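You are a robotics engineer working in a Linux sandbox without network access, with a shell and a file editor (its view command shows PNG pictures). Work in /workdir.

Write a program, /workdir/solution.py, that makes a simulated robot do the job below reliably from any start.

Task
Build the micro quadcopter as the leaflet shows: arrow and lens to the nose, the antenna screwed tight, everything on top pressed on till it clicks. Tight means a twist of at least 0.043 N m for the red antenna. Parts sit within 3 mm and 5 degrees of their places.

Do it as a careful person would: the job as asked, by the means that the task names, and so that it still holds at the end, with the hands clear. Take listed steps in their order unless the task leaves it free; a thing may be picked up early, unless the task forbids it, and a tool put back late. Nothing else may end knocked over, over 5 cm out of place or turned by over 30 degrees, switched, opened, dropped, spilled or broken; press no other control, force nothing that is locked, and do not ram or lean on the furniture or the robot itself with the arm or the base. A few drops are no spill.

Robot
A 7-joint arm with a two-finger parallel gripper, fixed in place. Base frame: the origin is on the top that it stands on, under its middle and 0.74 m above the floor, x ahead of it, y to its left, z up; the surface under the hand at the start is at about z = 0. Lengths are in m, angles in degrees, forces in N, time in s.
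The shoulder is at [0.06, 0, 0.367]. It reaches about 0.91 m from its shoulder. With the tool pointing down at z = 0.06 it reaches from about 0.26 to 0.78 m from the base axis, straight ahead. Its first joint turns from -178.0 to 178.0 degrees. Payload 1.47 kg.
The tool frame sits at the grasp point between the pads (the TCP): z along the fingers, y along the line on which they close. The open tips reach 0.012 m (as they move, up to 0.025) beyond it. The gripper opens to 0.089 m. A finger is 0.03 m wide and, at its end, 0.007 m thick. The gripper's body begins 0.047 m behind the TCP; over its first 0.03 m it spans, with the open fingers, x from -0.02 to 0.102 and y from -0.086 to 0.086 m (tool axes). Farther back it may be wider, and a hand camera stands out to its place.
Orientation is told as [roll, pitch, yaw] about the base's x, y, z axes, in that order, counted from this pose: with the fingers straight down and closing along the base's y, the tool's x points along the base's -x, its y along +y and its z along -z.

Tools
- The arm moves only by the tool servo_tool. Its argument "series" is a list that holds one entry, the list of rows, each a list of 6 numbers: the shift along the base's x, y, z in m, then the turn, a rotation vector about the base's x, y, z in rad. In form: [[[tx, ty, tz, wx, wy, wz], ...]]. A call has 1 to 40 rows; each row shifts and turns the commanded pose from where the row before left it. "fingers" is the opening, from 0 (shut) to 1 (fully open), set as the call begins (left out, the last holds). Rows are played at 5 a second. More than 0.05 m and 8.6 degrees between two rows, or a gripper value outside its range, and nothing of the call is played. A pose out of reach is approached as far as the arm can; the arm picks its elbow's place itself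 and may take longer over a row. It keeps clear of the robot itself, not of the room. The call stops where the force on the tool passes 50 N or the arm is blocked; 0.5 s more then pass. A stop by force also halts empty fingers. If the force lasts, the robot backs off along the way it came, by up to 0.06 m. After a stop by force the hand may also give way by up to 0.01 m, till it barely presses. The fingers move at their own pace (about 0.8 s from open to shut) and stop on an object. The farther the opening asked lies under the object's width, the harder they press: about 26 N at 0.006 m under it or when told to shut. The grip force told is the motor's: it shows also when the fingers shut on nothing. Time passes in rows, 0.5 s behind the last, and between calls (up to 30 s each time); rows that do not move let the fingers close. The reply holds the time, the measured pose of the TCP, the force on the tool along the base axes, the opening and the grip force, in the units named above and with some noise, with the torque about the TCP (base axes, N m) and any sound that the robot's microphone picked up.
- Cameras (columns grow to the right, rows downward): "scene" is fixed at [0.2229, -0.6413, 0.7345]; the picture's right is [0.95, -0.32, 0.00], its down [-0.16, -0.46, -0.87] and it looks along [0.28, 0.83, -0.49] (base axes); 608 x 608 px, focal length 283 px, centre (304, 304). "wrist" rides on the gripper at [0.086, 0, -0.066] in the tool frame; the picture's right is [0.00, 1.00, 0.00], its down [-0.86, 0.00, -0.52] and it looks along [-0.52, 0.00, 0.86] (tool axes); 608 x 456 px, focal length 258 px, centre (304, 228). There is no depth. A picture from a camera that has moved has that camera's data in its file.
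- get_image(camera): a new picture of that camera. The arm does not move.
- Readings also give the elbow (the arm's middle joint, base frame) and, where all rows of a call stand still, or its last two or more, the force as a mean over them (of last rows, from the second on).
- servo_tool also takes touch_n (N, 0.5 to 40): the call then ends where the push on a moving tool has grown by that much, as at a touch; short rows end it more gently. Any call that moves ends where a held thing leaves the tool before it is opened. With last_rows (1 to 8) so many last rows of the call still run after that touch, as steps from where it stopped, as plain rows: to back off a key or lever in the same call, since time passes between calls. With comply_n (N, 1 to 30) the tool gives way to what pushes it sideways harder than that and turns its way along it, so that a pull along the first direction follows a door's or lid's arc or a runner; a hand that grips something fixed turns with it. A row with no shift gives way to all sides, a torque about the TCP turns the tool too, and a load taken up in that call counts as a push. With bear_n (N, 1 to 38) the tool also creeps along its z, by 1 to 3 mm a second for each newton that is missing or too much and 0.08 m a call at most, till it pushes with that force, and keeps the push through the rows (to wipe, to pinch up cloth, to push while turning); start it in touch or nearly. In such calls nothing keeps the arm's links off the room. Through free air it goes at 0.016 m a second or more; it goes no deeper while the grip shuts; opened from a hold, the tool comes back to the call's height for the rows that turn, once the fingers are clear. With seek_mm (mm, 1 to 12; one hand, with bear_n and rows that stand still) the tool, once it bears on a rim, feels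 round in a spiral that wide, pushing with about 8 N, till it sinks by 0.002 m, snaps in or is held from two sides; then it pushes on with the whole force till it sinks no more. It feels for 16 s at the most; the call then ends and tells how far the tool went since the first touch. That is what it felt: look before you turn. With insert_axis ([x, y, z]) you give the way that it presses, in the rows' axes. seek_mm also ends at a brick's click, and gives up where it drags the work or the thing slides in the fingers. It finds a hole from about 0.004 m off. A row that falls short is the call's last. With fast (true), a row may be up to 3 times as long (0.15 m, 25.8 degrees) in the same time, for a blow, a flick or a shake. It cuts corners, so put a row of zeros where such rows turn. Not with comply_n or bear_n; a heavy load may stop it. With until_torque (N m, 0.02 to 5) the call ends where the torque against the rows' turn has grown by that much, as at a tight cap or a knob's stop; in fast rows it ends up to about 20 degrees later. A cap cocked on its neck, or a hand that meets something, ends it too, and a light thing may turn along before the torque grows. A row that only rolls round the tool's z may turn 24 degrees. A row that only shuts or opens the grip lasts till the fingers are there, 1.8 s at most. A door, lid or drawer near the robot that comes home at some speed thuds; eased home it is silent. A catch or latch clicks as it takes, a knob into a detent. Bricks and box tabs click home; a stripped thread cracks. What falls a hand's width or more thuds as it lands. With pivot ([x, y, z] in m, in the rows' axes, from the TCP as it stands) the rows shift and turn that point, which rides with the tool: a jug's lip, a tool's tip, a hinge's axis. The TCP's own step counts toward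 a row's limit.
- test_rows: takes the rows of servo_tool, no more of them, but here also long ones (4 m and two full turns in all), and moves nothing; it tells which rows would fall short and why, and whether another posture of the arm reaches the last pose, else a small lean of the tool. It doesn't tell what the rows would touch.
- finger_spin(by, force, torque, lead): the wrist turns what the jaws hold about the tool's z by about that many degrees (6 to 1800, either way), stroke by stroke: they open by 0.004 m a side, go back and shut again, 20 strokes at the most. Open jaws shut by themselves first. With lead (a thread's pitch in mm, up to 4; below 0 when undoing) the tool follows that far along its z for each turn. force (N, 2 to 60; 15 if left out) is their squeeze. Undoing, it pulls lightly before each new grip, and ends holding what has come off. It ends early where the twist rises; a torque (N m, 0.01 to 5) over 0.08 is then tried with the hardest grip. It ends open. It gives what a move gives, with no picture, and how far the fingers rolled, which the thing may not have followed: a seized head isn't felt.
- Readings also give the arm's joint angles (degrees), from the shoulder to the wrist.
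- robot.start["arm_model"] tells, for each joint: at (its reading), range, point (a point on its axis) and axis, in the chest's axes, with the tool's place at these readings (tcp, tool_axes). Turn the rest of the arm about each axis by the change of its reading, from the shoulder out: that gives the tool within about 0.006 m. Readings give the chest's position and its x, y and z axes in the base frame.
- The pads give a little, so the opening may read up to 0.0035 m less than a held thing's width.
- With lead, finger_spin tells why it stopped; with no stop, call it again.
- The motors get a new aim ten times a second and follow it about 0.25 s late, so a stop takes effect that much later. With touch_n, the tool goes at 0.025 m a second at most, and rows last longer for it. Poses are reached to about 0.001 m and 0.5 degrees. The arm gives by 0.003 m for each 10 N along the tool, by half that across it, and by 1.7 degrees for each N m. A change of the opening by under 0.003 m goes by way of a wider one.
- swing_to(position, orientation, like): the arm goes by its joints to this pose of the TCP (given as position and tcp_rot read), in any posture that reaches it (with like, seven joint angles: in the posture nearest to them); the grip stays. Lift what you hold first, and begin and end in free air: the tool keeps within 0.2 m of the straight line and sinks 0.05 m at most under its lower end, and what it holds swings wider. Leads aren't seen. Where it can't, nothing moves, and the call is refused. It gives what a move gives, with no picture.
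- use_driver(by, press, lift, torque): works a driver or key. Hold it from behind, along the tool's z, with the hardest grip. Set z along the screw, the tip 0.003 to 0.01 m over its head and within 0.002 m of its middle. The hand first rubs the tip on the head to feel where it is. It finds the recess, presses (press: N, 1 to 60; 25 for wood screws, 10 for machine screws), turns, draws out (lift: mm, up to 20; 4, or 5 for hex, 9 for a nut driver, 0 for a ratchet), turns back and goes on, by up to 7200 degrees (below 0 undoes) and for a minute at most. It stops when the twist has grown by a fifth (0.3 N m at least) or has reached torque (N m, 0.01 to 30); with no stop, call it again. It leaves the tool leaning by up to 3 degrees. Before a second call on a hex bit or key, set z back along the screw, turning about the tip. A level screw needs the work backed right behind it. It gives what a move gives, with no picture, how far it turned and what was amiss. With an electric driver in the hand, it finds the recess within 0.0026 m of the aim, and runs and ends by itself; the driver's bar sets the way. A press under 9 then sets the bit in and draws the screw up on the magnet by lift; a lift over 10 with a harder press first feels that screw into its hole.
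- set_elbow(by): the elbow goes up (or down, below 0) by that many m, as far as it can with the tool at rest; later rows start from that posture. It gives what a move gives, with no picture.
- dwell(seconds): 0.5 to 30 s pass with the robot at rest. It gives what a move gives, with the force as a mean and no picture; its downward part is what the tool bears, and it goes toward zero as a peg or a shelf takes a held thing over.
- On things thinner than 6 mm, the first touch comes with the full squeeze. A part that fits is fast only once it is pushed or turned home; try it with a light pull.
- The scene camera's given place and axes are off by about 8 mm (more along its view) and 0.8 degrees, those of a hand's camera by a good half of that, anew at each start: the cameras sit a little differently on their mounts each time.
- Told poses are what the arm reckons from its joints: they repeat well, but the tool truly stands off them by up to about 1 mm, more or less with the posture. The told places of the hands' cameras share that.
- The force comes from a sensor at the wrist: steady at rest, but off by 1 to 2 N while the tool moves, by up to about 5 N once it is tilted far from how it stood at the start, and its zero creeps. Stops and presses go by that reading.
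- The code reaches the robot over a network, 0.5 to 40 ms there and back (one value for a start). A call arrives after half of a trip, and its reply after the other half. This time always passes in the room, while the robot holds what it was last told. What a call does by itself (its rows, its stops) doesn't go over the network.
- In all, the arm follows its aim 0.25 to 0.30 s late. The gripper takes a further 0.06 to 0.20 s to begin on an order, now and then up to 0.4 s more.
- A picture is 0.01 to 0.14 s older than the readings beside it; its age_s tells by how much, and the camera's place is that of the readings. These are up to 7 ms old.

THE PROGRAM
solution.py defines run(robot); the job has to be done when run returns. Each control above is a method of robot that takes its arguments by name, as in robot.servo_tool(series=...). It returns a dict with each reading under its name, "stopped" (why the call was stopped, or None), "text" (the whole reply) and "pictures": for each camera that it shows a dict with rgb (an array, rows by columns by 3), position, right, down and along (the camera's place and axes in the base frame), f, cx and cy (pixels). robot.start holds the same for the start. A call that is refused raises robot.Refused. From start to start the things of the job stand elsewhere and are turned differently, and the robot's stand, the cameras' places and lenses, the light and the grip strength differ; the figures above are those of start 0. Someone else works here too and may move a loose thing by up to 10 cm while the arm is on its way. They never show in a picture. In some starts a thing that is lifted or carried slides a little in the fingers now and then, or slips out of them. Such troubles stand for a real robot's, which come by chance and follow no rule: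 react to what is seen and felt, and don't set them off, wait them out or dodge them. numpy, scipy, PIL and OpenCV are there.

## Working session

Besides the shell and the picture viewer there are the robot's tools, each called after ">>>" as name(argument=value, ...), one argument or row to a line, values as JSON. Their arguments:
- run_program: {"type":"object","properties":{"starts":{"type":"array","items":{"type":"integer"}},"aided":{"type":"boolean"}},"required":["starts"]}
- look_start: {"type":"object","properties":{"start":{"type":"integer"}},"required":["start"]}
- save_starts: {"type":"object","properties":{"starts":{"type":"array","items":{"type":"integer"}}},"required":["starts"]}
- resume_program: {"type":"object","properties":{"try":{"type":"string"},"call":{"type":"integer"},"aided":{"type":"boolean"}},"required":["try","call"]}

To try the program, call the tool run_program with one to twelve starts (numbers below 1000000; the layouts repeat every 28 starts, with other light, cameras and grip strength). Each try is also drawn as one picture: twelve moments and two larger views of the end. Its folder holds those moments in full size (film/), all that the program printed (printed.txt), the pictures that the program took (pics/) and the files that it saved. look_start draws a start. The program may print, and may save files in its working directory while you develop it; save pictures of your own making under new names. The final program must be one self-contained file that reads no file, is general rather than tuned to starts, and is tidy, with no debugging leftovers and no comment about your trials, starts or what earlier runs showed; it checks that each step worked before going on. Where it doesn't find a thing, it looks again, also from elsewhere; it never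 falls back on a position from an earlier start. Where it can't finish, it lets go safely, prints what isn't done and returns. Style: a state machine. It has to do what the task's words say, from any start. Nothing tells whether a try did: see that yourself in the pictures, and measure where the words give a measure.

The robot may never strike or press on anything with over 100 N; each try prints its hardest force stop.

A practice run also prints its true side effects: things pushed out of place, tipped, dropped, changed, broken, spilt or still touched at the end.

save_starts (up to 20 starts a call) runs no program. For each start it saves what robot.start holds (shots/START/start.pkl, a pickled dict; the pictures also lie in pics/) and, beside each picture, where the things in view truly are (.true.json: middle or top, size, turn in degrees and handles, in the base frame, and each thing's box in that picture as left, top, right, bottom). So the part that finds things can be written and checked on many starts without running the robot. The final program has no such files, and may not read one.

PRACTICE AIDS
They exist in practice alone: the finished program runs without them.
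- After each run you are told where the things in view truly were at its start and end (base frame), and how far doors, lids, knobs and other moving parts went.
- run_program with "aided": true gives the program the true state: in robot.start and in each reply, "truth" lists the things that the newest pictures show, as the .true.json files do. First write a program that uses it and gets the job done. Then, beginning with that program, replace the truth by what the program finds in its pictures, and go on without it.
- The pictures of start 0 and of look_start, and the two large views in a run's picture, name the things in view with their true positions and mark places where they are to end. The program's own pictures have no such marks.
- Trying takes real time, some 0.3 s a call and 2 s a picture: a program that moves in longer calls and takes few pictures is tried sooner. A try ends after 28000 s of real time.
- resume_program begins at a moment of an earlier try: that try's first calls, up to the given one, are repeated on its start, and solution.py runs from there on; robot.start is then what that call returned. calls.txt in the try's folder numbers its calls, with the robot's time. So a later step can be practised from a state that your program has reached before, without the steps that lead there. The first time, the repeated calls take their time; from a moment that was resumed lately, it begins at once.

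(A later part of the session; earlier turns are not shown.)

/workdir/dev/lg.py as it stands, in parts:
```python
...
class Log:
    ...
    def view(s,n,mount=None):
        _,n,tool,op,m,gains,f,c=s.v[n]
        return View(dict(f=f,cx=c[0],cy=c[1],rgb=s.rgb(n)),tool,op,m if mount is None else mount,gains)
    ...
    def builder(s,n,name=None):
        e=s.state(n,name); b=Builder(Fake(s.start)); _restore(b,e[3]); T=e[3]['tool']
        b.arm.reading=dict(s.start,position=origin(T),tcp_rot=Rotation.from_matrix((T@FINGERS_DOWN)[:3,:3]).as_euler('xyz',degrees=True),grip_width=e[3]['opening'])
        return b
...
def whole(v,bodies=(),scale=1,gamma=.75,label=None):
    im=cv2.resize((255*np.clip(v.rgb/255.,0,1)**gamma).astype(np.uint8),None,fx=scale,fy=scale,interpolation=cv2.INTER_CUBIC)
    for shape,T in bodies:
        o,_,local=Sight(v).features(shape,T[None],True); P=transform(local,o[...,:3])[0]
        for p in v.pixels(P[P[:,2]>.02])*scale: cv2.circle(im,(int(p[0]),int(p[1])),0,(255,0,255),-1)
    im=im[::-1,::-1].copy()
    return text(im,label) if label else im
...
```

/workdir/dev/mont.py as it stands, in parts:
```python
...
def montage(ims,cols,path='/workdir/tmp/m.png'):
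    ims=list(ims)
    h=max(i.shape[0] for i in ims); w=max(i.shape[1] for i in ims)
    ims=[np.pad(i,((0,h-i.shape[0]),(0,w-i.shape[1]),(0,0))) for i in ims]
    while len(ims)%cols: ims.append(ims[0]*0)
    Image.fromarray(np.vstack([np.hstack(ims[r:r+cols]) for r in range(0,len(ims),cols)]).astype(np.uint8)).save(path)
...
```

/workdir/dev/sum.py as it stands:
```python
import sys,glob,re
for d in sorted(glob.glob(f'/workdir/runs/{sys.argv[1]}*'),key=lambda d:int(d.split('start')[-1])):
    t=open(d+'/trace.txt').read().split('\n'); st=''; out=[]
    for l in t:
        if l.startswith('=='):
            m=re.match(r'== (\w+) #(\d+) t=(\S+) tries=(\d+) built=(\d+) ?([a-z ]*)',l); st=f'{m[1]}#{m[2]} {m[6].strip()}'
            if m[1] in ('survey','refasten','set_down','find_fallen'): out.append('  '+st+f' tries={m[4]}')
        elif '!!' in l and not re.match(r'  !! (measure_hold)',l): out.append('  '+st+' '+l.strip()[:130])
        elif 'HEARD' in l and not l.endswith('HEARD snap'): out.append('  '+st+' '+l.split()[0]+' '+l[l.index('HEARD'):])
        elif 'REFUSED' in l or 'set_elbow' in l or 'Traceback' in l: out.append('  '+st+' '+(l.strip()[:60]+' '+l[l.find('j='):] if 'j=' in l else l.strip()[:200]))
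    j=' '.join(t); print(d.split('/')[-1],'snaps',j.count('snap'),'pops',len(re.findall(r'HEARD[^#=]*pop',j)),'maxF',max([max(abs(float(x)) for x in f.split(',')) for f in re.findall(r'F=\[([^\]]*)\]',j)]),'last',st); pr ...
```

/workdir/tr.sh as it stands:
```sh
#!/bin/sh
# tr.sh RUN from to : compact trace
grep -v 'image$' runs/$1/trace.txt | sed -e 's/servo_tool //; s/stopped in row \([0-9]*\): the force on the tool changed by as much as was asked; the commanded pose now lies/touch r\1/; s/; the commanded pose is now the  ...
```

```bash
cd /workdir && python dev/sum.py 021 | cut -c1-220; cat dev/trace.py; ls runs/021_start14 runs/021_start14/pics | head -30; df -h . | tail -1
```

```text
021_start2 snaps 11 pops 0 maxF 10.9 last finish#440 
  set_down#168 antenna tries=0
  set_down#168 antenna #169 t=234.3 set_elbow  {'by': 0.3} p=[0.2165, 0.1562, 0.082 j=[72, 14, -39, 156, 41, 49, -13]
  inspect#231 duct #241 t=450.1 set_elbow  {'by': 0.3} p=[0.264, 0.3752, 0.1102 j=[77, 17, -14, 138, 10, 26, 130]
  grip#268 duct !! grip: the fingers missed the duct
  inspect#300 duct #307 t=543.6 set_elbow  {'by': 0.3} p=[0.2955, 0.1089, 0.086 j=[61, 11, -34, 154, 10, 38, 92]
  inspect#300 duct #311 t=548.7 set_elbow  {'by': 0.3} p=[0.2898, 0.1067, 0.088 j=[66, 10, -39, 155, 11, 38, 137]
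  grip#339 orange propeller #341 t=596.1 set_elbow  {'by': 0.3} p=[0.2977, 0.194, 0.1009 j=[83, 16, -42, 144, 16, 45, 88]
  seat#349 orange propeller #350 t=605.8 set_elbow  {'by': 0.3} p=[0.2745, 0.182, 0.0872 j=[74, 7, -33, 159, 20, 25, 7]
  inspect#385 green propeller #389 t=651.4 set_elbow  {'by': 0.3} p=[0.3382, 0.121, 0.0872 j=[74, 9, -44, 161, 28, 14, -56]
  inspect#385 green propeller !! straighten [73.8, 8.8, -43.7, 161.3, 27.5, 13.8, -56.4] vs [ 24.   6.   0. 162.   1.  12. -38.]
  grip#420 orange propeller #422 t=696.6 set_elbow  {'by': 0.3} p=[0.6309, 0.3039, 0.082 j=[14, 46, 14, 101, -31, 15, -54]
021_start4 snaps 1 pops 0 maxF 10.0 last finish#240 cover
  set_down#43 flight controller tries=0
  inspect#50 flight controller #51 t=89.2 set_elbow  {'by': 0.3} p=[0.5851, 0.2187, 0.0873] j=[-4, 39, 23, 114, 41, 22, -104]
  inspect#82 camera #83 t=124.1 set_elbow  {'by': 0.3} p=[0.4264, 0.2777, 0.1016 j=[55, 23, -16, 130, 13, 28, 118]
  grip#114 cover !! grip: the fingers missed the cover
  inspect#123 cover #124 t=181.9 set_elbow  {'by': 0.3} p=[0.6755, 0.4008, 0.065 j=[14, 66, 17, 74, 69, 32, -136]
  inspect#123 cover #128 t=189.4 set_elbow  {'by': 0.3} p=[0.6672, 0.4204, 0.092 j=[48, 61, -18, 72, 27, 30, 35]
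  grip#131 cover !! grip: the fingers missed the cover
  inspect#141 cover #142 t=210.5 set_elbow  {'by': 0.3} p=[0.6764, 0.3965, 0.058 j=[11, 70, 18, 71, 75, 40, -141]
  inspect#141 cover #146 t=218.4 set_elbow  {'by': 0.3} p=[0.6662, 0.4188, 0.093 j=[48, 60, -18, 74, 29, 29, 34]
  grip#149 cover #151 t=224.3 set_elbow  {'by': 0.3} p=[0.6666, 0.4163, 0.093 j=[46, 60, -16, 74, 25, 29, 66]
  grip#149 cover !! grip: the fingers missed the cover
  inspect#159 cover #160 t=240.1 set_elbow  {'by': 0.3} p=[0.6749, 0.3967, 0.058 j=[11, 70, 17, 71, 78, 42, -143]
  inspect#159 cover #164 t=247.8 set_elbow  {'by': 0.3} p=[0.6649, 0.4192, 0.092 j=[47, 60, -17, 74, 27, 30, 35]
  grip#167 cover !! grip: the fingers missed the cover
  inspect#176 cover #177 t=267.9 set_elbow  {'by': 0.3} p=[0.6736, 0.429, 0.081] j=[16, 68, 15, 69, 78, 42, -138]
  inspect#176 cover #181 t=275.8 set_elbow  {'by': 0.3} p=[0.6629, 0.4194, 0.093 j=[48, 60, -18, 74, 28, 29, 34]
  grip#184 cover !! grip: the fingers missed the cover
  grip#200 cover !! grip: the fingers missed the cover
  grip#216 cover !! grip: the fingers missed the cover
  grip#231 cover !! grip: the fingers missed the cover
021_start9 snaps 10 pops 0 maxF 10.7 last finish#533 
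  grip#213 duct #215 t=415.6 set_elbow  {'by': 0.3} p=[0.1671, 0.3341, 0.106 j=[37, 9, 33, 153, -15, 20, -82]
  inspect#262 duct !! inspect: the duct is not where it was seen
  survey#268  tries=1
  survey#268  #269 t=500.0 set_elbow  {'by': 0.3} p=[-0.036, 0.345, 0.1071 j=[67, 10, 36, 152, -17, 21, -92]
  inspect#284 duct !! inspect: the duct is not where it was seen
  inspect#293 duct !! inspect: the duct is not where it was seen
  inspect#299 duct !! inspect: the duct is not where it was seen
  inspect#305 duct !! inspect: the duct is not where it was seen
  seat#355 orange propeller #357 HEARD thud
  seat#355 orange propeller !! seat: the orange propeller slipped out of the fingers
  find_fallen#357 orange propeller tries=1
  grip#370 orange propeller #372 t=662.4 set_elbow  {'by': 0.3} p=[0.6652, 0.3603, 0.097 j=[45, 54, -18, 85, 30, 24, 57]
  set_down#456 orange propeller tries=0
  set_down#456 orange propeller #458 HEARD thud
  set_down#456 orange propeller !! set_down: the orange propeller slipped out of the fingers
  find_fallen#458 orange propeller tries=2
  set_down#481 orange propeller tries=2
  grip#500 orange propeller !! grip: the fingers missed the orange propeller
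  grip#515 orange propeller !! grip: there is no grip on the orange propeller
  grip#521 orange propeller !! grip: there is no grip on the orange propeller
  grip#527 orange propeller !! grip: there is no grip on the orange propeller
  grip#533 orange propeller !! grip: there is no grip on the orange propeller
021_start11 snaps 11 pops 0 maxF 10.3 last finish#488 
  seat#161 antenna !! seat: the antenna cannot go to its seat as it is held
  set_down#161 antenna tries=1
  set_down#161 antenna !! set_down: the antenna slipped out of the fingers
  find_fallen#163 antenna tries=3
  grip#211 duct !! grip: the duct is not in the fingers as it should be
  set_down#221 duct tries=1
  set_down#221 duct !! set_down: the duct slipped out of the fingers
  find_fallen#223 duct tries=3
  inspect#321 duct #328 t=570.0 set_elbow  {'by': 0.3} p=[0.4648, 0.0384, 0.087 j=[8, 18, -3, 142, 2, 20, 94]
  inspect#321 duct #332 t=578.8 set_elbow  {'by': 0.3} p=[0.4646, 0.0388, 0.087 j=[-30, 22, 32, 141, -30, 23, -107]
  inspect#352 orange propeller #353 t=610.0 set_elbow  {'by': 0.3} p=[0.5744, 0.2716, 0.106 j=[7, 42, 24, 100, -23, 44, -138]
  inspect#439 orange propeller !! inspect: the orange propeller is not where it was seen
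  survey#445  tries=1
  survey#445  #452 t=722.6 set_elbow  {'by': 0.3} p=[0.5358, 0.1193, 0.224 j=[54, 15, -41, 121, 13, 49, 4]
  grip#467 orange propeller #469 t=748.4 set_elbow  {'by': 0.3} p=[0.7729, 0.2347, 0.095 j=[22, 61, -5, 69, 7, 30, 74]
021_start12 snaps 11 pops 0 maxF 22.7 last finish#461 
  inspect#163 antenna #164 t=214.7 set_elbow  {'by': 0.3} p=[0.4266, 0.2795, 0.124 j=[7, 26, 28, 123, -9, 43, -138]
  grip#230 duct !! grip: the duct has been moved
  inspect#295 duct !! inspect: the duct is not where it was seen
  inspect#301 duct #311 t=528.7 set_elbow  {'by': 0.3} p=[0.1673, 0.3811, 0.118 j=[32, 14, 39, 144, -21, 26, -120]
  grip#338 orange propeller #340 t=571.7 set_elbow  {'by': 0.3} p=[0.6665, 0.1679, 0.109 j=[35, 41, -19, 106, 37, 17, 49]
  set_down#401 green propeller tries=0
  inspect#407 green propeller #408 t=644.4 set_elbow  {'by': 0.3} p=[0.5814, 0.1707, 0.095 j=[-15, 45, 16, 110, 72, 53, -151]
  grip#414 green propeller #416 t=655.7 set_elbow  {'by': 0.3} p=[0.588, 0.1711, 0.1189 j=[35, 35, -18, 108, 16, 40, 82]
021_start14 snaps 6 pops 0 maxF 10.6 last finish#326 duct
  set_down#103 cover tries=0
  inspect#109 cover #110 t=158.4 set_elbow  {'by': 0.3} p=[0.4725, 0.0871, 0.074 j=[-16, 27, 15, 136, 72, 34, -148]
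  grip#116 cover #118 t=168.7 set_elbow  {'by': 0.3} p=[0.4724, 0.096, 0.0921 j=[47, 23, -31, 137, 28, 25, 68]
  inspect#213 duct !! inspect: the duct is not where it was seen
  survey#305  tries=0
  inspect#320 duct !! inspect: no clear way
  inspect#321 duct !! inspect: no clear way
  inspect#322 duct !! inspect: no clear way
  inspect#323 duct !! inspect: no clear way
  inspect#324 duct !! inspect: no clear way
  inspect#325 duct !! inspect: no clear way
021_start17 snaps 12 pops 1 maxF 12.0 last finish#758 
  inspect#62 camera #66 t=99.6 set_elbow  {'by': 0.3} p=[0.2048, 0.3712, 0.1058] j=[33, 16, 33, 143, -22, 24, -20]
  set_down#108 cover tries=0
  set_down#130 cover tries=1
  set_down#130 cover #131 t=175.6 set_elbow  {'by': 0.3} p=[0.5868, 0.2137, 0.084 j=[-11, 51, 22, 97, 42, 53, -132]
  set_down#153 cover tries=2
  set_down#153 cover #154 t=207.3 set_elbow  {'by': 0.3} p=[0.5735, 0.2228, 0.090 j=[44, 35, -19, 120, -15, 12, 60]
  grip#166 cover !! grip: the cover slipped out of the fingers
  find_fallen#174 cover tries=4
  grip#187 cover !! grip: the cover is not in the fingers as it should be
  set_down#196 cover tries=5
  inspect#232 battery #242 t=314.4 set_elbow  {'by': 0.3} p=[0.6947, 0.115, 0.0867 j=[-4, 54, 20, 80, -21, 50, -144]
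  seat#254 battery #255 t=333.7 set_elbow  {'by': 0.3} p=[0.6966, 0.1267, 0.066 j=[42, 75, -25, 61, -36, 69, 125]
  seat#254 battery !! seat: the battery does not go onto its seat
  set_down#328 battery tries=1
  set_down#357 battery tries=2
  inspect#364 battery #365 t=466.3 set_elbow  {'by': 0.3} p=[0.581, 0.1994, 0.0871 j=[-1, 45, 3, 112, 90, 60, -153]
  inspect#364 battery #372 t=475.8 set_elbow  {'by': 0.3} p=[0.587, 0.2138, 0.1259 j=[37, 36, -17, 104, 14, 42, 73]
  seat#387 battery #396 HEARD pop
  refasten#398  tries=0
  inspect#476 duct !! inspect: the duct is not where it was seen
  inspect#485 duct !! inspect: the duct is not where it was seen
  survey#557  tries=0
  inspect#572 duct #582 t=900.6 set_elbow  {'by': 0.3} p=[0.1777, 0.3012, 0.107 j=[31, 4, 36, 159, -7, 18, -136]
  grip#635 green propeller #637 t=974.1 set_elbow  {'by': 0.3} p=[0.4414, 0.3751, 0.103 j=[60, 33, -16, 113, 15, 36, 124]
  set_down#697 orange propeller tries=0
  set_down#722 orange propeller tries=1
  set_down#722 orange propeller #723 t=1082.0 set_elbow  {'by': 0.3} p=[0.5871, 0.1671, 0.08 j=[-12, 45, 13, 110, 74, 51, -143]
  grip#736 orange propeller #738 t=1101.6 set_elbow  {'by': 0.3} p=[0.583, 0.1739, 0.121 j=[44, 36, -27, 108, 24, 41, 78]
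021_start25 snaps 11 pops 0 maxF 10.5 last finish#523 
  inspect#28 flight controller #35 t=67.8 set_elbow  {'by': 0.3} p=[0.284, -0.673, 0.0838]  j=[-84, 56, 15, 83, -28, 24, -69]
  set_down#50 flight controller tries=0
  set_down#79 flight controller tries=1
  inspect#125 camera #126 t=205.5 set_elbow  {'by': 0.3} p=[0.2814, -0.3754, 0.10 j=[-34, 21, -24, 135, 20, 27, 105]
  inspect#155 cover #156 t=240.9 set_elbow  {'by': 0.3} p=[0.2331, -0.3727, 0.10 j=[-36, 17, -27, 141, 18, 26, 102]
  inspect#183 battery #190 t=289.6 set_elbow  {'by': 0.3} p=[0.226, -0.5909, 0.107 j=[-64, 38, -8, 112, 20, 11, 61]
  inspect#183 battery #194 t=297.5 set_elbow  {'by': 0.3} p=[0.234, -0.5807, 0.104 j=[-87, 38, 11, 113, -28, 11, -67]
  grip#224 antenna #226 t=334.3 set_elbow  {'by': 0.3} p=[0.3252, -0.1453, 0.13 j=[-79, -9, 55, 163, 18, 24, 78]
  grip#224 antenna !! straighten [-79.1, -8.9, 54.7, 162.6, 18.5, 23.7, 78.2] vs [-29.  -6.  -0. 163.  -0.  23.  91.]
  inspect#255 duct #256 t=478.4 set_elbow  {'by': 0.3} p=[0.3274, -0.3741, 0.15 j=[-14, 19, -40, 130, 20, 36, 106]
  inspect#255 duct #260 t=482.3 set_elbow  {'by': 0.3} p=[0.2373, -0.2577, 0.10 j=[-14, 15, -39, 143, 13, 46, 85]
  grip#269 duct #271 t=506.2 set_elbow  {'by': 0.3} p=[0.2343, -0.2541, 0.10 j=[-25, 12, -29, 144, 8, 45, 134]
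  inspect#315 duct !! inspect: the duct is not where it was seen
  inspect#321 duct #325 t=595.7 set_elbow  {'by': 0.3} p=[0.1169, -0.3595, 0.10 j=[70, -11, -154, 151, -13, 20, 34]
  inspect#321 duct !! straighten [70.1, -10.8, -153.7, 150.8, -13.3, 19.9, 33.5] vs [-81.   9.   0. 151.   1.  19.  23.]
  inspect#321 duct #335 t=617.4 set_elbow  {'by': 0.3} p=[0.1082, -0.3549, 0.10 j=[-39, 12, -39, 151, 22, 21, 112]
  survey#357  tries=0
  inspect#372 duct !! inspect: the duct is not where it was seen
  grip#413 orange propeller !! grip: the orange propeller has been moved


# ---- development trace
import pickle, time, traceback
RESUME = None
MOST_TRIES = 7
class _Proxy:
    def __init__(s, robot, out, n=0):
        s._r, s._out, s.n, s.start, s.Refused, s.clock = robot, out, n, robot.start, robot.Refused, 0
    def __getattr__(s, name):
        f = getattr(s._r, name)
        def call(**kw):
            s.n += 1
            try:
                r = f(**kw)
            except s._r.Refused as e:
                s._out(f'  #{s.n} {name} REFUSED {e}'); raise
            s.clock = r.get('clock', s.clock)
            if name == 'test_rows':
                if r.get('would fall short'): s._out(f"  #{s.n} test_rows {str(r.get('would fall short'))[:200]}")
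            elif name == 'get_image':
                s._out(f'  #{s.n} image' + (f" HEARD {r['heard']}" if r.get('heard') else ''))
            else:
                rows = len(kw['series'][0]) if 'series' in kw else ''
                opts = {k: (round(v, 3) if isinstance(v, float) else v) for k, v in kw.items() if k not in ('series', 'position', 'orientation', 'like')}
                s._out(f"  #{s.n} t={s.clock} {name} {rows} {opts} p={r['position']} rot={r['tcp_rot']} F={r['force']} w={r['grip_width']} g={r['finger_force']} j={[round(a) for a in r['joint angles']]}"
                       + (f" STOP {r['stopped']}" if r.get('stopped') else '') + (f" HEARD {r['heard']}" if r.get('heard') else ''))
            return r
        return call
def _fmt(p):
    return f"({p[0,3]*1e3:.1f},{p[1,3]*1e3:.1f},{p[2,3]*1e3:.1f}) tilt {angle_between(p[:3,2],Z):.1f} yaw {np.degrees(np.arctan2(p[1,0],p[0,0])):.1f}"
def _snap(b):
    r = b.room; it = lambda i: (i.kind.name, i.pose.copy(), i.score, i.near, i.trouble)
    return dict(mount=b.arm.mount, told=b.arm.told_mount, gains=b.arm.gains, tool=b.arm.tool, opening=b.arm.opening, hold=b.hold, failed=list(b.failed), tries=b.tries, surveys=b.surveys,
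                plan=b.plan and dict(b.plan.__dict__), snaps=(b.snaps, b.arm.snaps, list(b.arm.pops), b.tight, b.lost_catches), joints=b.arm.reading['joint angles'], steps=[leaflet_steps().index(s) for s in b.steps],
                room=r and dict(frame=r.frame, jig=r.jig, leaflet=r.leaflet, built=[it(i) for i in r.built], loose=[it(i) for i in r.loose], dismissed=[it(i) for i in r.dismissed]),
                item=r.loose.index(b.item) if r and b.item in r.loose else None)
def _restore(b, s):
    ALL = leaflet_steps(); kinds = {st.kind.name: st.kind for st in ALL}; it = lambda t: Item(kinds[t[0]], *t[1:])
    b.arm.mount, b.arm.told_mount, b.arm.gains = s['mount'], s['told'], s['gains']
    b.hold, b.failed, b.tries, b.surveys = s['hold'], s['failed'], s['tries'], s['surveys']
    if 'snaps' in s:
        b.snaps, b.arm.snaps, b.arm.pops, b.tight, b.lost_catches = s['snaps']; b.steps = [ALL[i] for i in s['steps']]
    b.plan = s['plan'] and Grip(**{'held': s['plan']['tool'], **s['plan']})
    if s['room']:
        q = s['room']; b.room = r = Room(q['frame']); r.jig, r.leaflet = q['jig'], q['leaflet']
        if isinstance(q['built'], int):
            r.built = [Item(st.kind, r.frame @ st.seat) for st in ALL[:q['built']]]; b.steps = ALL[q['built']:]
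            b.snaps = b.arm.snaps = sum(i.kind.joint is Joint.CATCH for i in r.built)
        else:
            r.built = [it(t) for t in q['built']]
        r.loose, r.dismissed = [it(t) for t in q['loose']], [it(t) for t in q['dismissed']]
        b.item = None if s['item'] is None else r.loose[s['item']]
def run(robot):
    tf, lf = open('trace.txt', 'w'), open('log.pkl', 'wb')
    def out(s): tf.write(s + '\n'); tf.flush()
    def log(*a): pickle.dump(a, lf); lf.flush()
    px = _Proxy(robot, out, RESUME[1] if RESUME else 0)
    if RESUME:
        px.start = {**RESUME[3], **{k: v for k, v in robot.start.items() if k not in ('pictures', 'arm_model')}}
        px.start['pictures'] = RESUME[3]['pictures']
    start0 = RESUME[3] if RESUME else {k: ({c: {a: b for a, b in p.items() if a != 'rgb'} for c, p in v.items()} if k == 'pictures' else v) for k, v in robot.start.items()}
    log('start', start0)
    if RESUME:
        now, px.start = px.start, start0
    b = Builder(px)
    if RESUME:
        b.arm.reading = now; b.arm.aim = b.arm.tool; _restore(b, RESUME[2])
    def wrap(cls, name, before=None, after=None):
        f = getattr(cls, name)
        def g(*a, **k):
            t = time.process_time()
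            if before: before(*a, **k)
            try:
                r = f(*a, **k)
            except Setback as e:
                out(f'  !! {name}: {e}'); raise
            if after: after(r, time.process_time() - t, *a, **k)
            return r
        setattr(cls, name, g)
    for st in State:
        n = st.name.lower()
        def before(s, n=n):
            out(f"== {n} #{px.n} t={px.clock} tries={s.tries} built={len(s.room.built) if s.room else 0} " + (f'{s.item.kind.name} {_fmt(s.item.pose)} score {s.item.score:.2f}' if s.item else ''))
            log('state', n, px.n, _snap(s))
        wrap(Builder, n, before)
    wrap(Builder, 'straighten', before=lambda s: out(f"  !! straighten {s.arm.reading['joint angles']} vs {s.arm.kinematics.solve(s.arm.tool[None])[0][0].round()}"))
    wrap(Builder, 'press', after=lambda r, t, s, seat, most: out(f'  pressed clicked={s.clicked} height {s.height_over(seat)*1e3:.1f}'))
    wrap(Arm, 'look', after=lambda v, t, s: log('view', px.n, v.tool, v.opening, v.mount, s.gains, v.focal, v.centre))
    wrap(Builder, 'discover', after=lambda r, t, s, v: out(f'  discover {t:.1f}s frame {_fmt(s.room.frame)}\n' + '\n'.join(f'     {i.kind.name} {_fmt(i.pose)} {i.score:.2f}' for i in s.room.loose)))
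    wrap(Builder, 'measure_hold', after=lambda r, t, s, v: (out(f'  hold moved {r[0]*1e3:.2f} turned {r[1]:.1f} score {agreement(s.item.kind.shape,[Sight(v,in_hand=True,frame=v.tool)],s.hold[None],True)[0]:.2f} part {_fmt(s.arm.tool@s.hold)}'), log('hold', px.n, s.item.kind.name, s.hold)))
    wrap(Builder, 'measure_frame', after=lambda r, t, s, v: out(f'  frame {_fmt(s.room.frame)}'))
    wrap(Planner, 'grip_for', after=lambda r, t, s, *a: out(f'  grip_for {t:.1f}s ' + (f'direct={r.direct} w={r.width*1e3:.1f} open={r.opening*1e3:.1f} lean={lean(s.handled.pose@r.tool):.0f} slant={lean(r.tool):.0f} heading={heading(s.handled.pose@r.tool):.0f} at={(origin(r.tool)*1e3).round(1)}' if r else 'None')))
    wrap(Room, 'confirm', after=lambda r, t, s, item, *a: out(f'  confirm {r} {_fmt(item.pose)}'))
    def seat_fit(r, t, s, item, views, clicked):
        sights = [Sight(view, hiding=s.bodies(but=item)) for view in views]
        fitted, score = polish(item.kind.shape, sights, item.pose, (.0005, .0005, .003, .02, .02, .05), (4, 3, 2, 1.5))
        out(f'  on_seat {r} clicked={clicked} score {score:.2f} off {_fmt(inverse(item.pose)@fitted)}')
    wrap(Room, 'on_seat', after=seat_fit)
    try:
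        if RESUME:
            first = State[RESUME[0].upper()]
            state = first
            while state is not State.FINISH and b.tries <= MOST_TRIES:
                try:
                    state = getattr(b, state.name.lower())()
                except (Setback, b.robot.Refused) as trouble:
                    print(f'{state.name}: {trouble}')
                    state = b.recover(trouble)
                if len(RESUME) > 4 and len(b.room.built) >= RESUME[4]: break
            b.finish()
        else:
            b.run()
    except Exception:
        out(traceback.format_exc()); raise
    finally:
        print(f'clock {px.clock} calls {px.n} cpu {time.process_time():.0f} rss {__import__("resource").getrusage(0).ru_maxrss//1024}')
runs/021_start14:
calls.txt
film
film.png
log.pkl
pics
printed.txt
solution.py
trace.txt

runs/021_start14/pics:
000_scene.json
000_scene.png
000_wrist.json
000_wrist.png
003_wrist.json
003_wrist.png
004_wrist.json
004_wrist.png
008_wrist.json
008_wrist.png
012_wrist.json
012_wrist.png
015_wrist.json
015_wrist.png
018_wrist.json
018_wrist.png
022_wrist.json
022_wrist.png
025_wrist.json
/dev/vda        252G  3.2G   79G   4% /
```

```bash
cd /workdir && grep -n -A22 'discover' runs/021_start14/trace.txt | grep -v '#[0-9]* \(t=\|image\)' | cut -c1-160 | head -90; cat dev/off.py | head -50; ls shots | head -50; cat shots/14/*wrist.true.json | head -c 1200
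```

```text
22:  discover 19.1s frame (475.0,279.5,26.0) tilt 0.0 yaw -0.0
23-     flight controller (574.1,310.5,18.0) tilt 0.0 yaw 135.9 0.69
24-     camera (642.0,363.9,18.0) tilt 0.0 yaw -70.6 0.90
25-     cover (775.3,218.4,6.0) tilt 28.8 yaw 3.7 0.77
26-     battery (636.9,224.4,18.0) tilt 0.0 yaw -87.5 0.80
27-     antenna (543.2,404.5,18.0) tilt 0.0 yaw -165.9 0.74
28-     duct (222.6,380.0,18.0) tilt 0.0 yaw 16.5 0.64
29-     duct (352.9,281.6,18.0) tilt 0.0 yaw -3.5 0.64
30-     duct (309.7,201.4,18.0) tilt 0.0 yaw 37.4 0.59
31-     duct (362.5,92.1,0.0) tilt 0.0 yaw 170.1 0.46
32-     orange propeller (661.0,103.3,0.1) tilt 0.0 yaw -139.4 0.90
33-     orange propeller (661.0,284.5,18.1) tilt 0.0 yaw 65.4 0.86
34-     green propeller (424.8,198.5,18.1) tilt 0.0 yaw -171.2 0.85
35-     green propeller (585.9,90.4,0.1) tilt 0.0 yaw 160.2 0.80
43-  grip_for 0.3s direct=True w=32.6 open=39.6 lean=0 slant=0 heading=15 at=[ -0. -10.  26.]
--
380:  discover 4.3s frame (474.6,279.2,26.0) tilt 0.0 yaw 0.1
381-     orange propeller (661.0,103.3,0.1) tilt 0.0 yaw -139.4 0.90
382-     orange propeller (661.0,284.2,18.1) tilt 0.0 yaw 65.3 0.82
383-     green propeller (424.7,198.6,18.7) tilt 0.5 yaw -171.2 0.88
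384-     green propeller (586.4,90.6,0.1) tilt 0.0 yaw 160.3 0.84
385-     duct (674.9,476.4,32.7) tilt 92.5 yaw -48.0 0.37
389-  !! inspect: no clear way
393-  !! inspect: no clear way
397-  !! inspect: no clear way
401-  !! inspect: no clear way
import sys,time; sys.path.insert(0,'/workdir/dev')
from prog import *; from data import *; from mont import montage
np.set_printoptions(precision=2,suppress=True,linewidth=160)
def tool_of(r): return pose(Rotation.from_euler('xyz',r['tcp_rot'],degrees=True).as_matrix(),r['position'])@FINGERS_DOWN
def cam_of(p): return pose(Rotation.from_matrix(np.array([p['right'],p['down'],p['along']]).T).as_matrix(),p['position'])
def told_mount(start): return inverse(tool_of(start))@cam_of(start['pictures']['wrist'])
def mkview(r,p,told,mount,gains=1):
    return View(p,pose(cam_of(p)[:3,:3]@told[:3,:3].T,r['position']),r['grip_width'],mount,gains)
def overlay(sight,shape,T,out=300,size=None,gamma=.75):
    v=sight.view; o,_,local=sight.features(shape,T[None],True); uv=v.pixels(transform(local,o[...,:3]))[0]
    c=(uv.min(0)+uv.max(0))/2; w=size or max((uv.max(0)-uv.min(0)).max()*1.3,50); s=out/w
    A=np.array([[s,0,out/2-s*(c[0]-.5)],[0,s,out/2-s*(c[1]-.5)]])
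    im=cv2.warpAffine(v.rgb,A,(out,out),flags=cv2.INTER_CUBIC); im=(255*np.clip(im/255.,0,1)**gamma).astype(np.uint8)
    for p in (uv-c)*s+out/2: cv2.circle(im,(int(round(p[0])),int(round(p[1]))),1,(255,0,255),-1)
    return im[::-1,::-1].copy()
def text(im,s): cv2.putText(im,s,(3,14),0,.45,(255,255,255)); return im
0
1
10
11
12
13
14
15
16
17
18
19
2
20
21
22
23
24
25
26
27
28
29
3
30
31
32
33
34
35
36
37
38
39
4
5
6
7
8
9cat: 'shots/14/*wrist.true.json': No such file or directory
```

```bash
cd /workdir && cat > tmp/e1.py <<'E'
import sys; sys.path.insert(0,'/workdir/dev')
from lg import *
L=Log(sys.argv[1]); a,b=int(sys.argv[2]),int(sys.argv[3])
B=L.builder(int(sys.argv[4]))
ims=[whole(L.view(n,B.arm.mount),[(i.kind.shape,i.pose) for i in B.room.loose if i.kind.name=='duct'],label=str(n)) for n in L.v if a<=n<=b]
montage(ims,3)
E
python tmp/e1.py 021_start14 4 22 40
```

```text
(no output)
```

View /workdir/tmp/m.png

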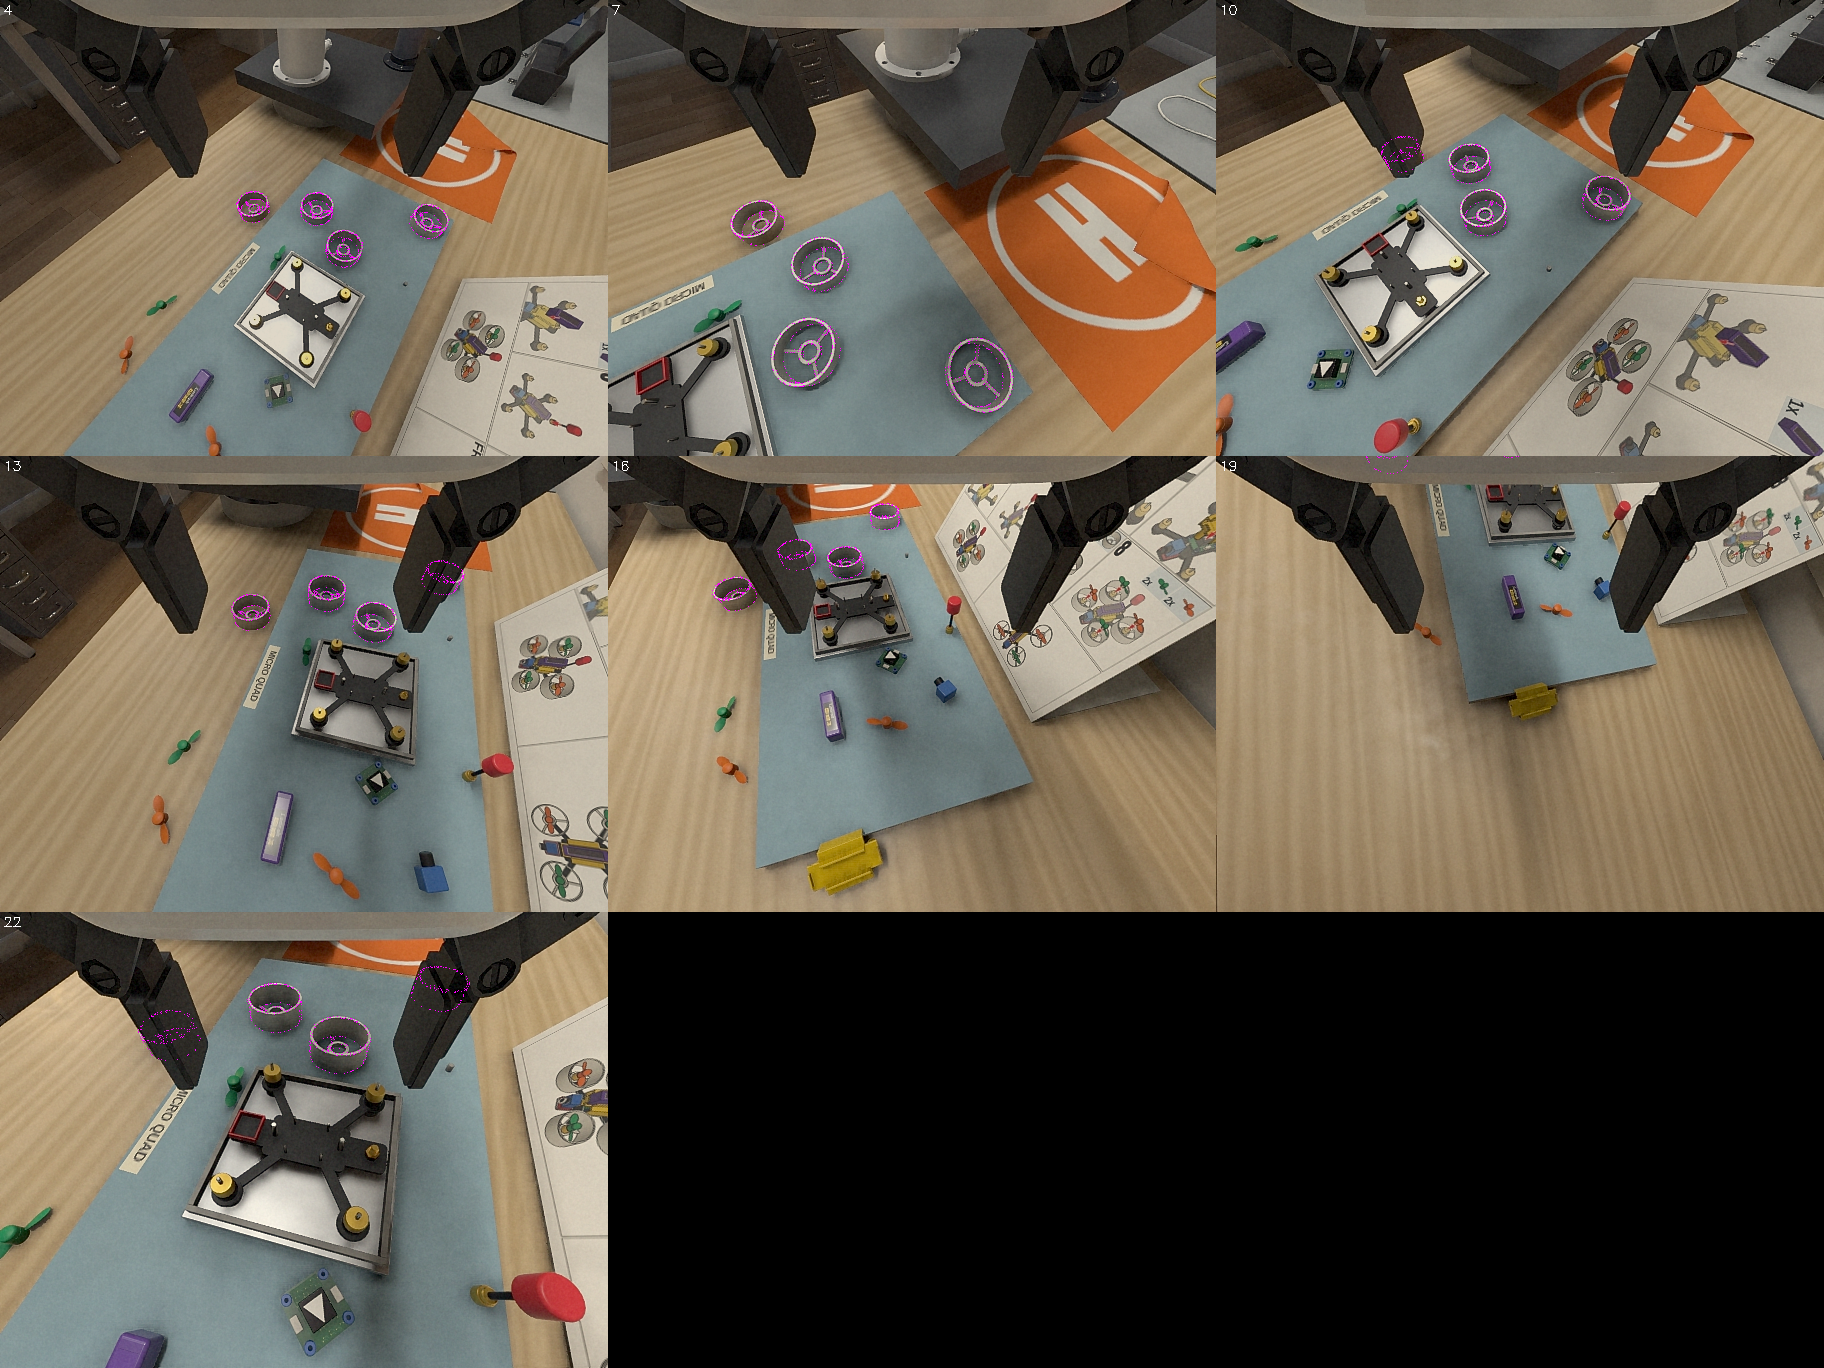

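```bash
cd /workdir && ./tr.sh 021_start14 200 326 170 | grep -v '^  #' | head -80; ls shots/14 shots/14/*; cat dev/data.py
```

```text
  hold moved 0.15 turned 0.8 score 0.63 part (475.5,325.8,60.8) tilt 0.1 yaw 104.3
  frame (474.9,279.0,26.0) tilt 0.0 yaw -0.0
== screw #204 t=262.4 tries=0 built=4 antenna (543.2,404.2,18.0) tilt 0.0 yaw 95.4 score 0.72
== check #212 t=377.6 tries=0 built=4 antenna (474.9,326.4,45.0) tilt 0.2 yaw 104.7 score 0.72
  on_seat True clicked=True score 0.77 off (0.4,-0.1,0.5) tilt 0.6 yaw 0.1
== choose #213 t=377.6 tries=0 built=5 
== inspect #213 t=377.6 tries=0 built=5 duct (222.6,380.0,18.0) tilt 0.0 yaw 16.5 score 0.64
  !! inspect: the duct is not where it was seen
== choose #222 t=394.4 tries=1 built=5 duct (222.6,380.0,18.0) tilt 0.0 yaw 16.5 score 0.64
== inspect #222 t=394.4 tries=1 built=5 duct (352.9,281.6,18.0) tilt 0.0 yaw -3.5 score 0.64
== grip #231 t=414.8 tries=1 built=5 duct (353.0,281.4,18.7) tilt 0.1 yaw -3.5 score 0.71
  grip_for 0.4s direct=True w=58.0 open=74.0 lean=0 slant=0 heading=-2 at=[ 0.   0.  29.2]
  confirm True (352.9,281.3,18.0) tilt 0.0 yaw -3.2
  hold moved 0.78 turned 0.4 score 0.69 part (353.2,282.1,58.6) tilt 0.2 yaw -2.9
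== seat #241 t=429.1 tries=1 built=5 duct (352.9,281.3,18.0) tilt 0.0 yaw -3.2 score 0.71
  hold moved 0.14 turned 0.6 score 0.54 part (424.8,237.7,70.1) tilt 0.3 yaw -0.7
  frame (474.9,279.5,26.0) tilt 0.0 yaw 0.3
  pressed clicked=True height 1.0
== check #249 t=440.6 tries=1 built=5 duct (425.4,237.5,38.0) tilt 0.2 yaw 0.5 score 0.71
  on_seat True clicked=True score 0.48 off (-0.1,0.0,0.7) tilt 0.1 yaw 0.2
== choose #250 t=440.6 tries=0 built=6 
== inspect #250 t=440.6 tries=0 built=6 duct (309.9,201.3,18.8) tilt 0.1 yaw 37.2 score 0.77
== grip #256 t=447.3 tries=0 built=6 duct (309.9,201.5,18.7) tilt 0.3 yaw 37.0 score 0.67
  grip_for 0.5s direct=True w=58.0 open=74.0 lean=10 slant=10 heading=-2 at=[ 2.3  0.  29. ]
  confirm True (310.0,201.4,18.8) tilt 0.2 yaw 37.0
  hold moved 0.59 turned 1.1 score 0.78 part (310.2,201.1,59.4) tilt 0.8 yaw 36.4
== seat #265 t=460.1 tries=0 built=6 duct (310.0,201.4,18.8) tilt 0.2 yaw 37.0 score 0.67
  hold moved 0.29 turned 2.2 score 0.53 part (424.2,320.4,69.0) tilt 0.1 yaw -1.9
  frame (474.6,279.2,26.0) tilt 0.0 yaw 0.1
  pressed clicked=True height 0.9
== check #273 t=472.4 tries=0 built=6 duct (424.8,321.4,37.9) tilt 0.3 yaw 0.1 score 0.67
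  on_seat True clicked=True score 0.48 off (0.0,-0.0,0.4) tilt 0.2 yaw -1.1
== choose #274 t=472.4 tries=0 built=7 
== inspect #274 t=472.4 tries=0 built=7 duct (362.5,92.1,0.0) tilt 0.0 yaw 170.1 score 0.46
== grip #286 t=493.4 tries=0 built=7 duct (362.6,92.4,0.0) tilt 0.0 yaw 50.1 score 0.41
  grip_for 0.4s direct=True w=58.0 open=65.0 lean=10 slant=10 heading=3 at=[ 2.  -1.1 29. ]
  confirm True (362.5,92.4,0.0) tilt 0.0 yaw 50.0
  hold moved 0.75 turned 1.7 score 0.36 part (363.1,92.2,40.0) tilt 0.5 yaw 48.4
== seat #296 t=504.5 tries=0 built=7 duct (362.5,92.4,0.0) tilt 0.0 yaw 50.0 score 0.41
  hold moved 0.26 turned 0.7 score 0.60 part (525.9,236.6,70.2) tilt 0.2 yaw 1.1
  frame (474.6,279.2,26.0) tilt 0.0 yaw 0.1
  pressed clicked=True height 1.2
== check #304 t=517.7 tries=0 built=7 duct (525.1,237.3,38.2) tilt 0.3 yaw 0.2 score 0.41
  on_seat True clicked=True score 0.55 off (-0.1,-0.5,0.4) tilt 0.2 yaw 0.3
== choose #305 t=517.7 tries=0 built=8 
== survey #305 t=517.7 tries=0 built=8 
  discover 4.3s frame (474.6,279.2,26.0) tilt 0.0 yaw 0.1
     orange propeller (661.0,103.3,0.1) tilt 0.0 yaw -139.4 0.90
     orange propeller (661.0,284.2,18.1) tilt 0.0 yaw 65.3 0.82
     green propeller (424.7,198.6,18.7) tilt 0.5 yaw -171.2 0.88
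     green propeller (586.4,90.6,0.1) tilt 0.0 yaw 160.3 0.84
     duct (674.9,476.4,32.7) tilt 92.5 yaw -48.0 0.37
== choose #320 t=533.8 tries=2 built=8 
== inspect #320 t=533.8 tries=2 built=8 duct (674.9,476.4,32.7) tilt 92.5 yaw -48.0 score 0.37
  !! inspect: no clear way
== choose #321 t=539.5 tries=3 built=8 duct (674.9,476.4,32.7) tilt 92.5 yaw -48.0 score 0.37
== inspect #321 t=539.5 tries=3 built=8 duct (674.9,476.4,32.7) tilt 92.5 yaw -48.0 score 0.37
  !! inspect: no clear way
== choose #322 t=540.9 tries=4 built=8 duct (674.9,476.4,32.7) tilt 92.5 yaw -48.0 score 0.37
== inspect #322 t=540.9 tries=4 built=8 duct (674.9,476.4,32.7) tilt 92.5 yaw -48.0 score 0.37
  !! inspect: no clear way
== choose #323 t=542.9 tries=5 built=8 duct (674.9,476.4,32.7) tilt 92.5 yaw -48.0 score 0.37
== inspect #323 t=542.9 tries=5 built=8 duct (674.9,476.4,32.7) tilt 92.5 yaw -48.0 score 0.37
  !! inspect: no clear way
== choose #324 t=543.7 tries=6 built=8 duct (674.9,476.4,32.7) tilt 92.5 yaw -48.0 score 0.37
== inspect #324 t=543.7 tries=6 built=8 duct (674.9,476.4,32.7) tilt 92.5 yaw -48.0 score 0.37
  !! inspect: no clear way
== choose #325 t=544.8 tries=7 built=8 duct (674.9,476.4,32.7) tilt 92.5 yaw -48.0 score 0.37
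== inspect #325 t=544.8 tries=7 built=8 duct (674.9,476.4,32.7) tilt 92.5 yaw -48.0 score 0.37
  !! inspect: no clear way
== finish #326 t=547.0 tries=8 built=8 duct (674.9,476.4,32.7) tilt 92.5 yaw -48.0 score 0.37
shots/14/start.pkl

shots/14:
pics
start.pkl

shots/14/pics:
000_scene.json
000_scene.png
000_scene.true.json
000_wrist.json
000_wrist.png
000_wrist.true.json
import pickle,glob,numpy as np
RUNS=sorted(glob.glob('/workdir/runs/00[89]_start*/log.pkl'))
def load(f):
    L=pickle.load(open(f,'rb')); start=L[0][1]; things=L[-1][1]
    shots=[(t,r,im['pictures']['wrist']) for t,r,im in L[1:-1]]
    parts={}
    for t,r,p in shots:
        if isinstance(t,tuple): parts.setdefault((t[0],tuple(t[1])),[]).append((r,p))
    tr={(x['name'],tuple(x['centre'])):x for x in things}
    return start,shots,[(tr[k],v) for k,v in parts.items()],things
```

```bash
cd /workdir && python tmp/e1.py 021_start14 214 222 213 && cp tmp/m.png tmp/m1.png && python tmp/e1.py 021_start14 306 320 320; cat runs/021_start14/printed.txt | tail -30
```

```text
INSPECT: the duct is not where it was seen
INSPECT: no clear way
INSPECT: no clear way
INSPECT: no clear way
INSPECT: no clear way
INSPECT: no clear way
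INSPECT: no clear way
Not done: duct, orange propeller, green propeller, green propeller, orange propeller.
clock 550.0 calls 328 cpu 60 rss 294
```

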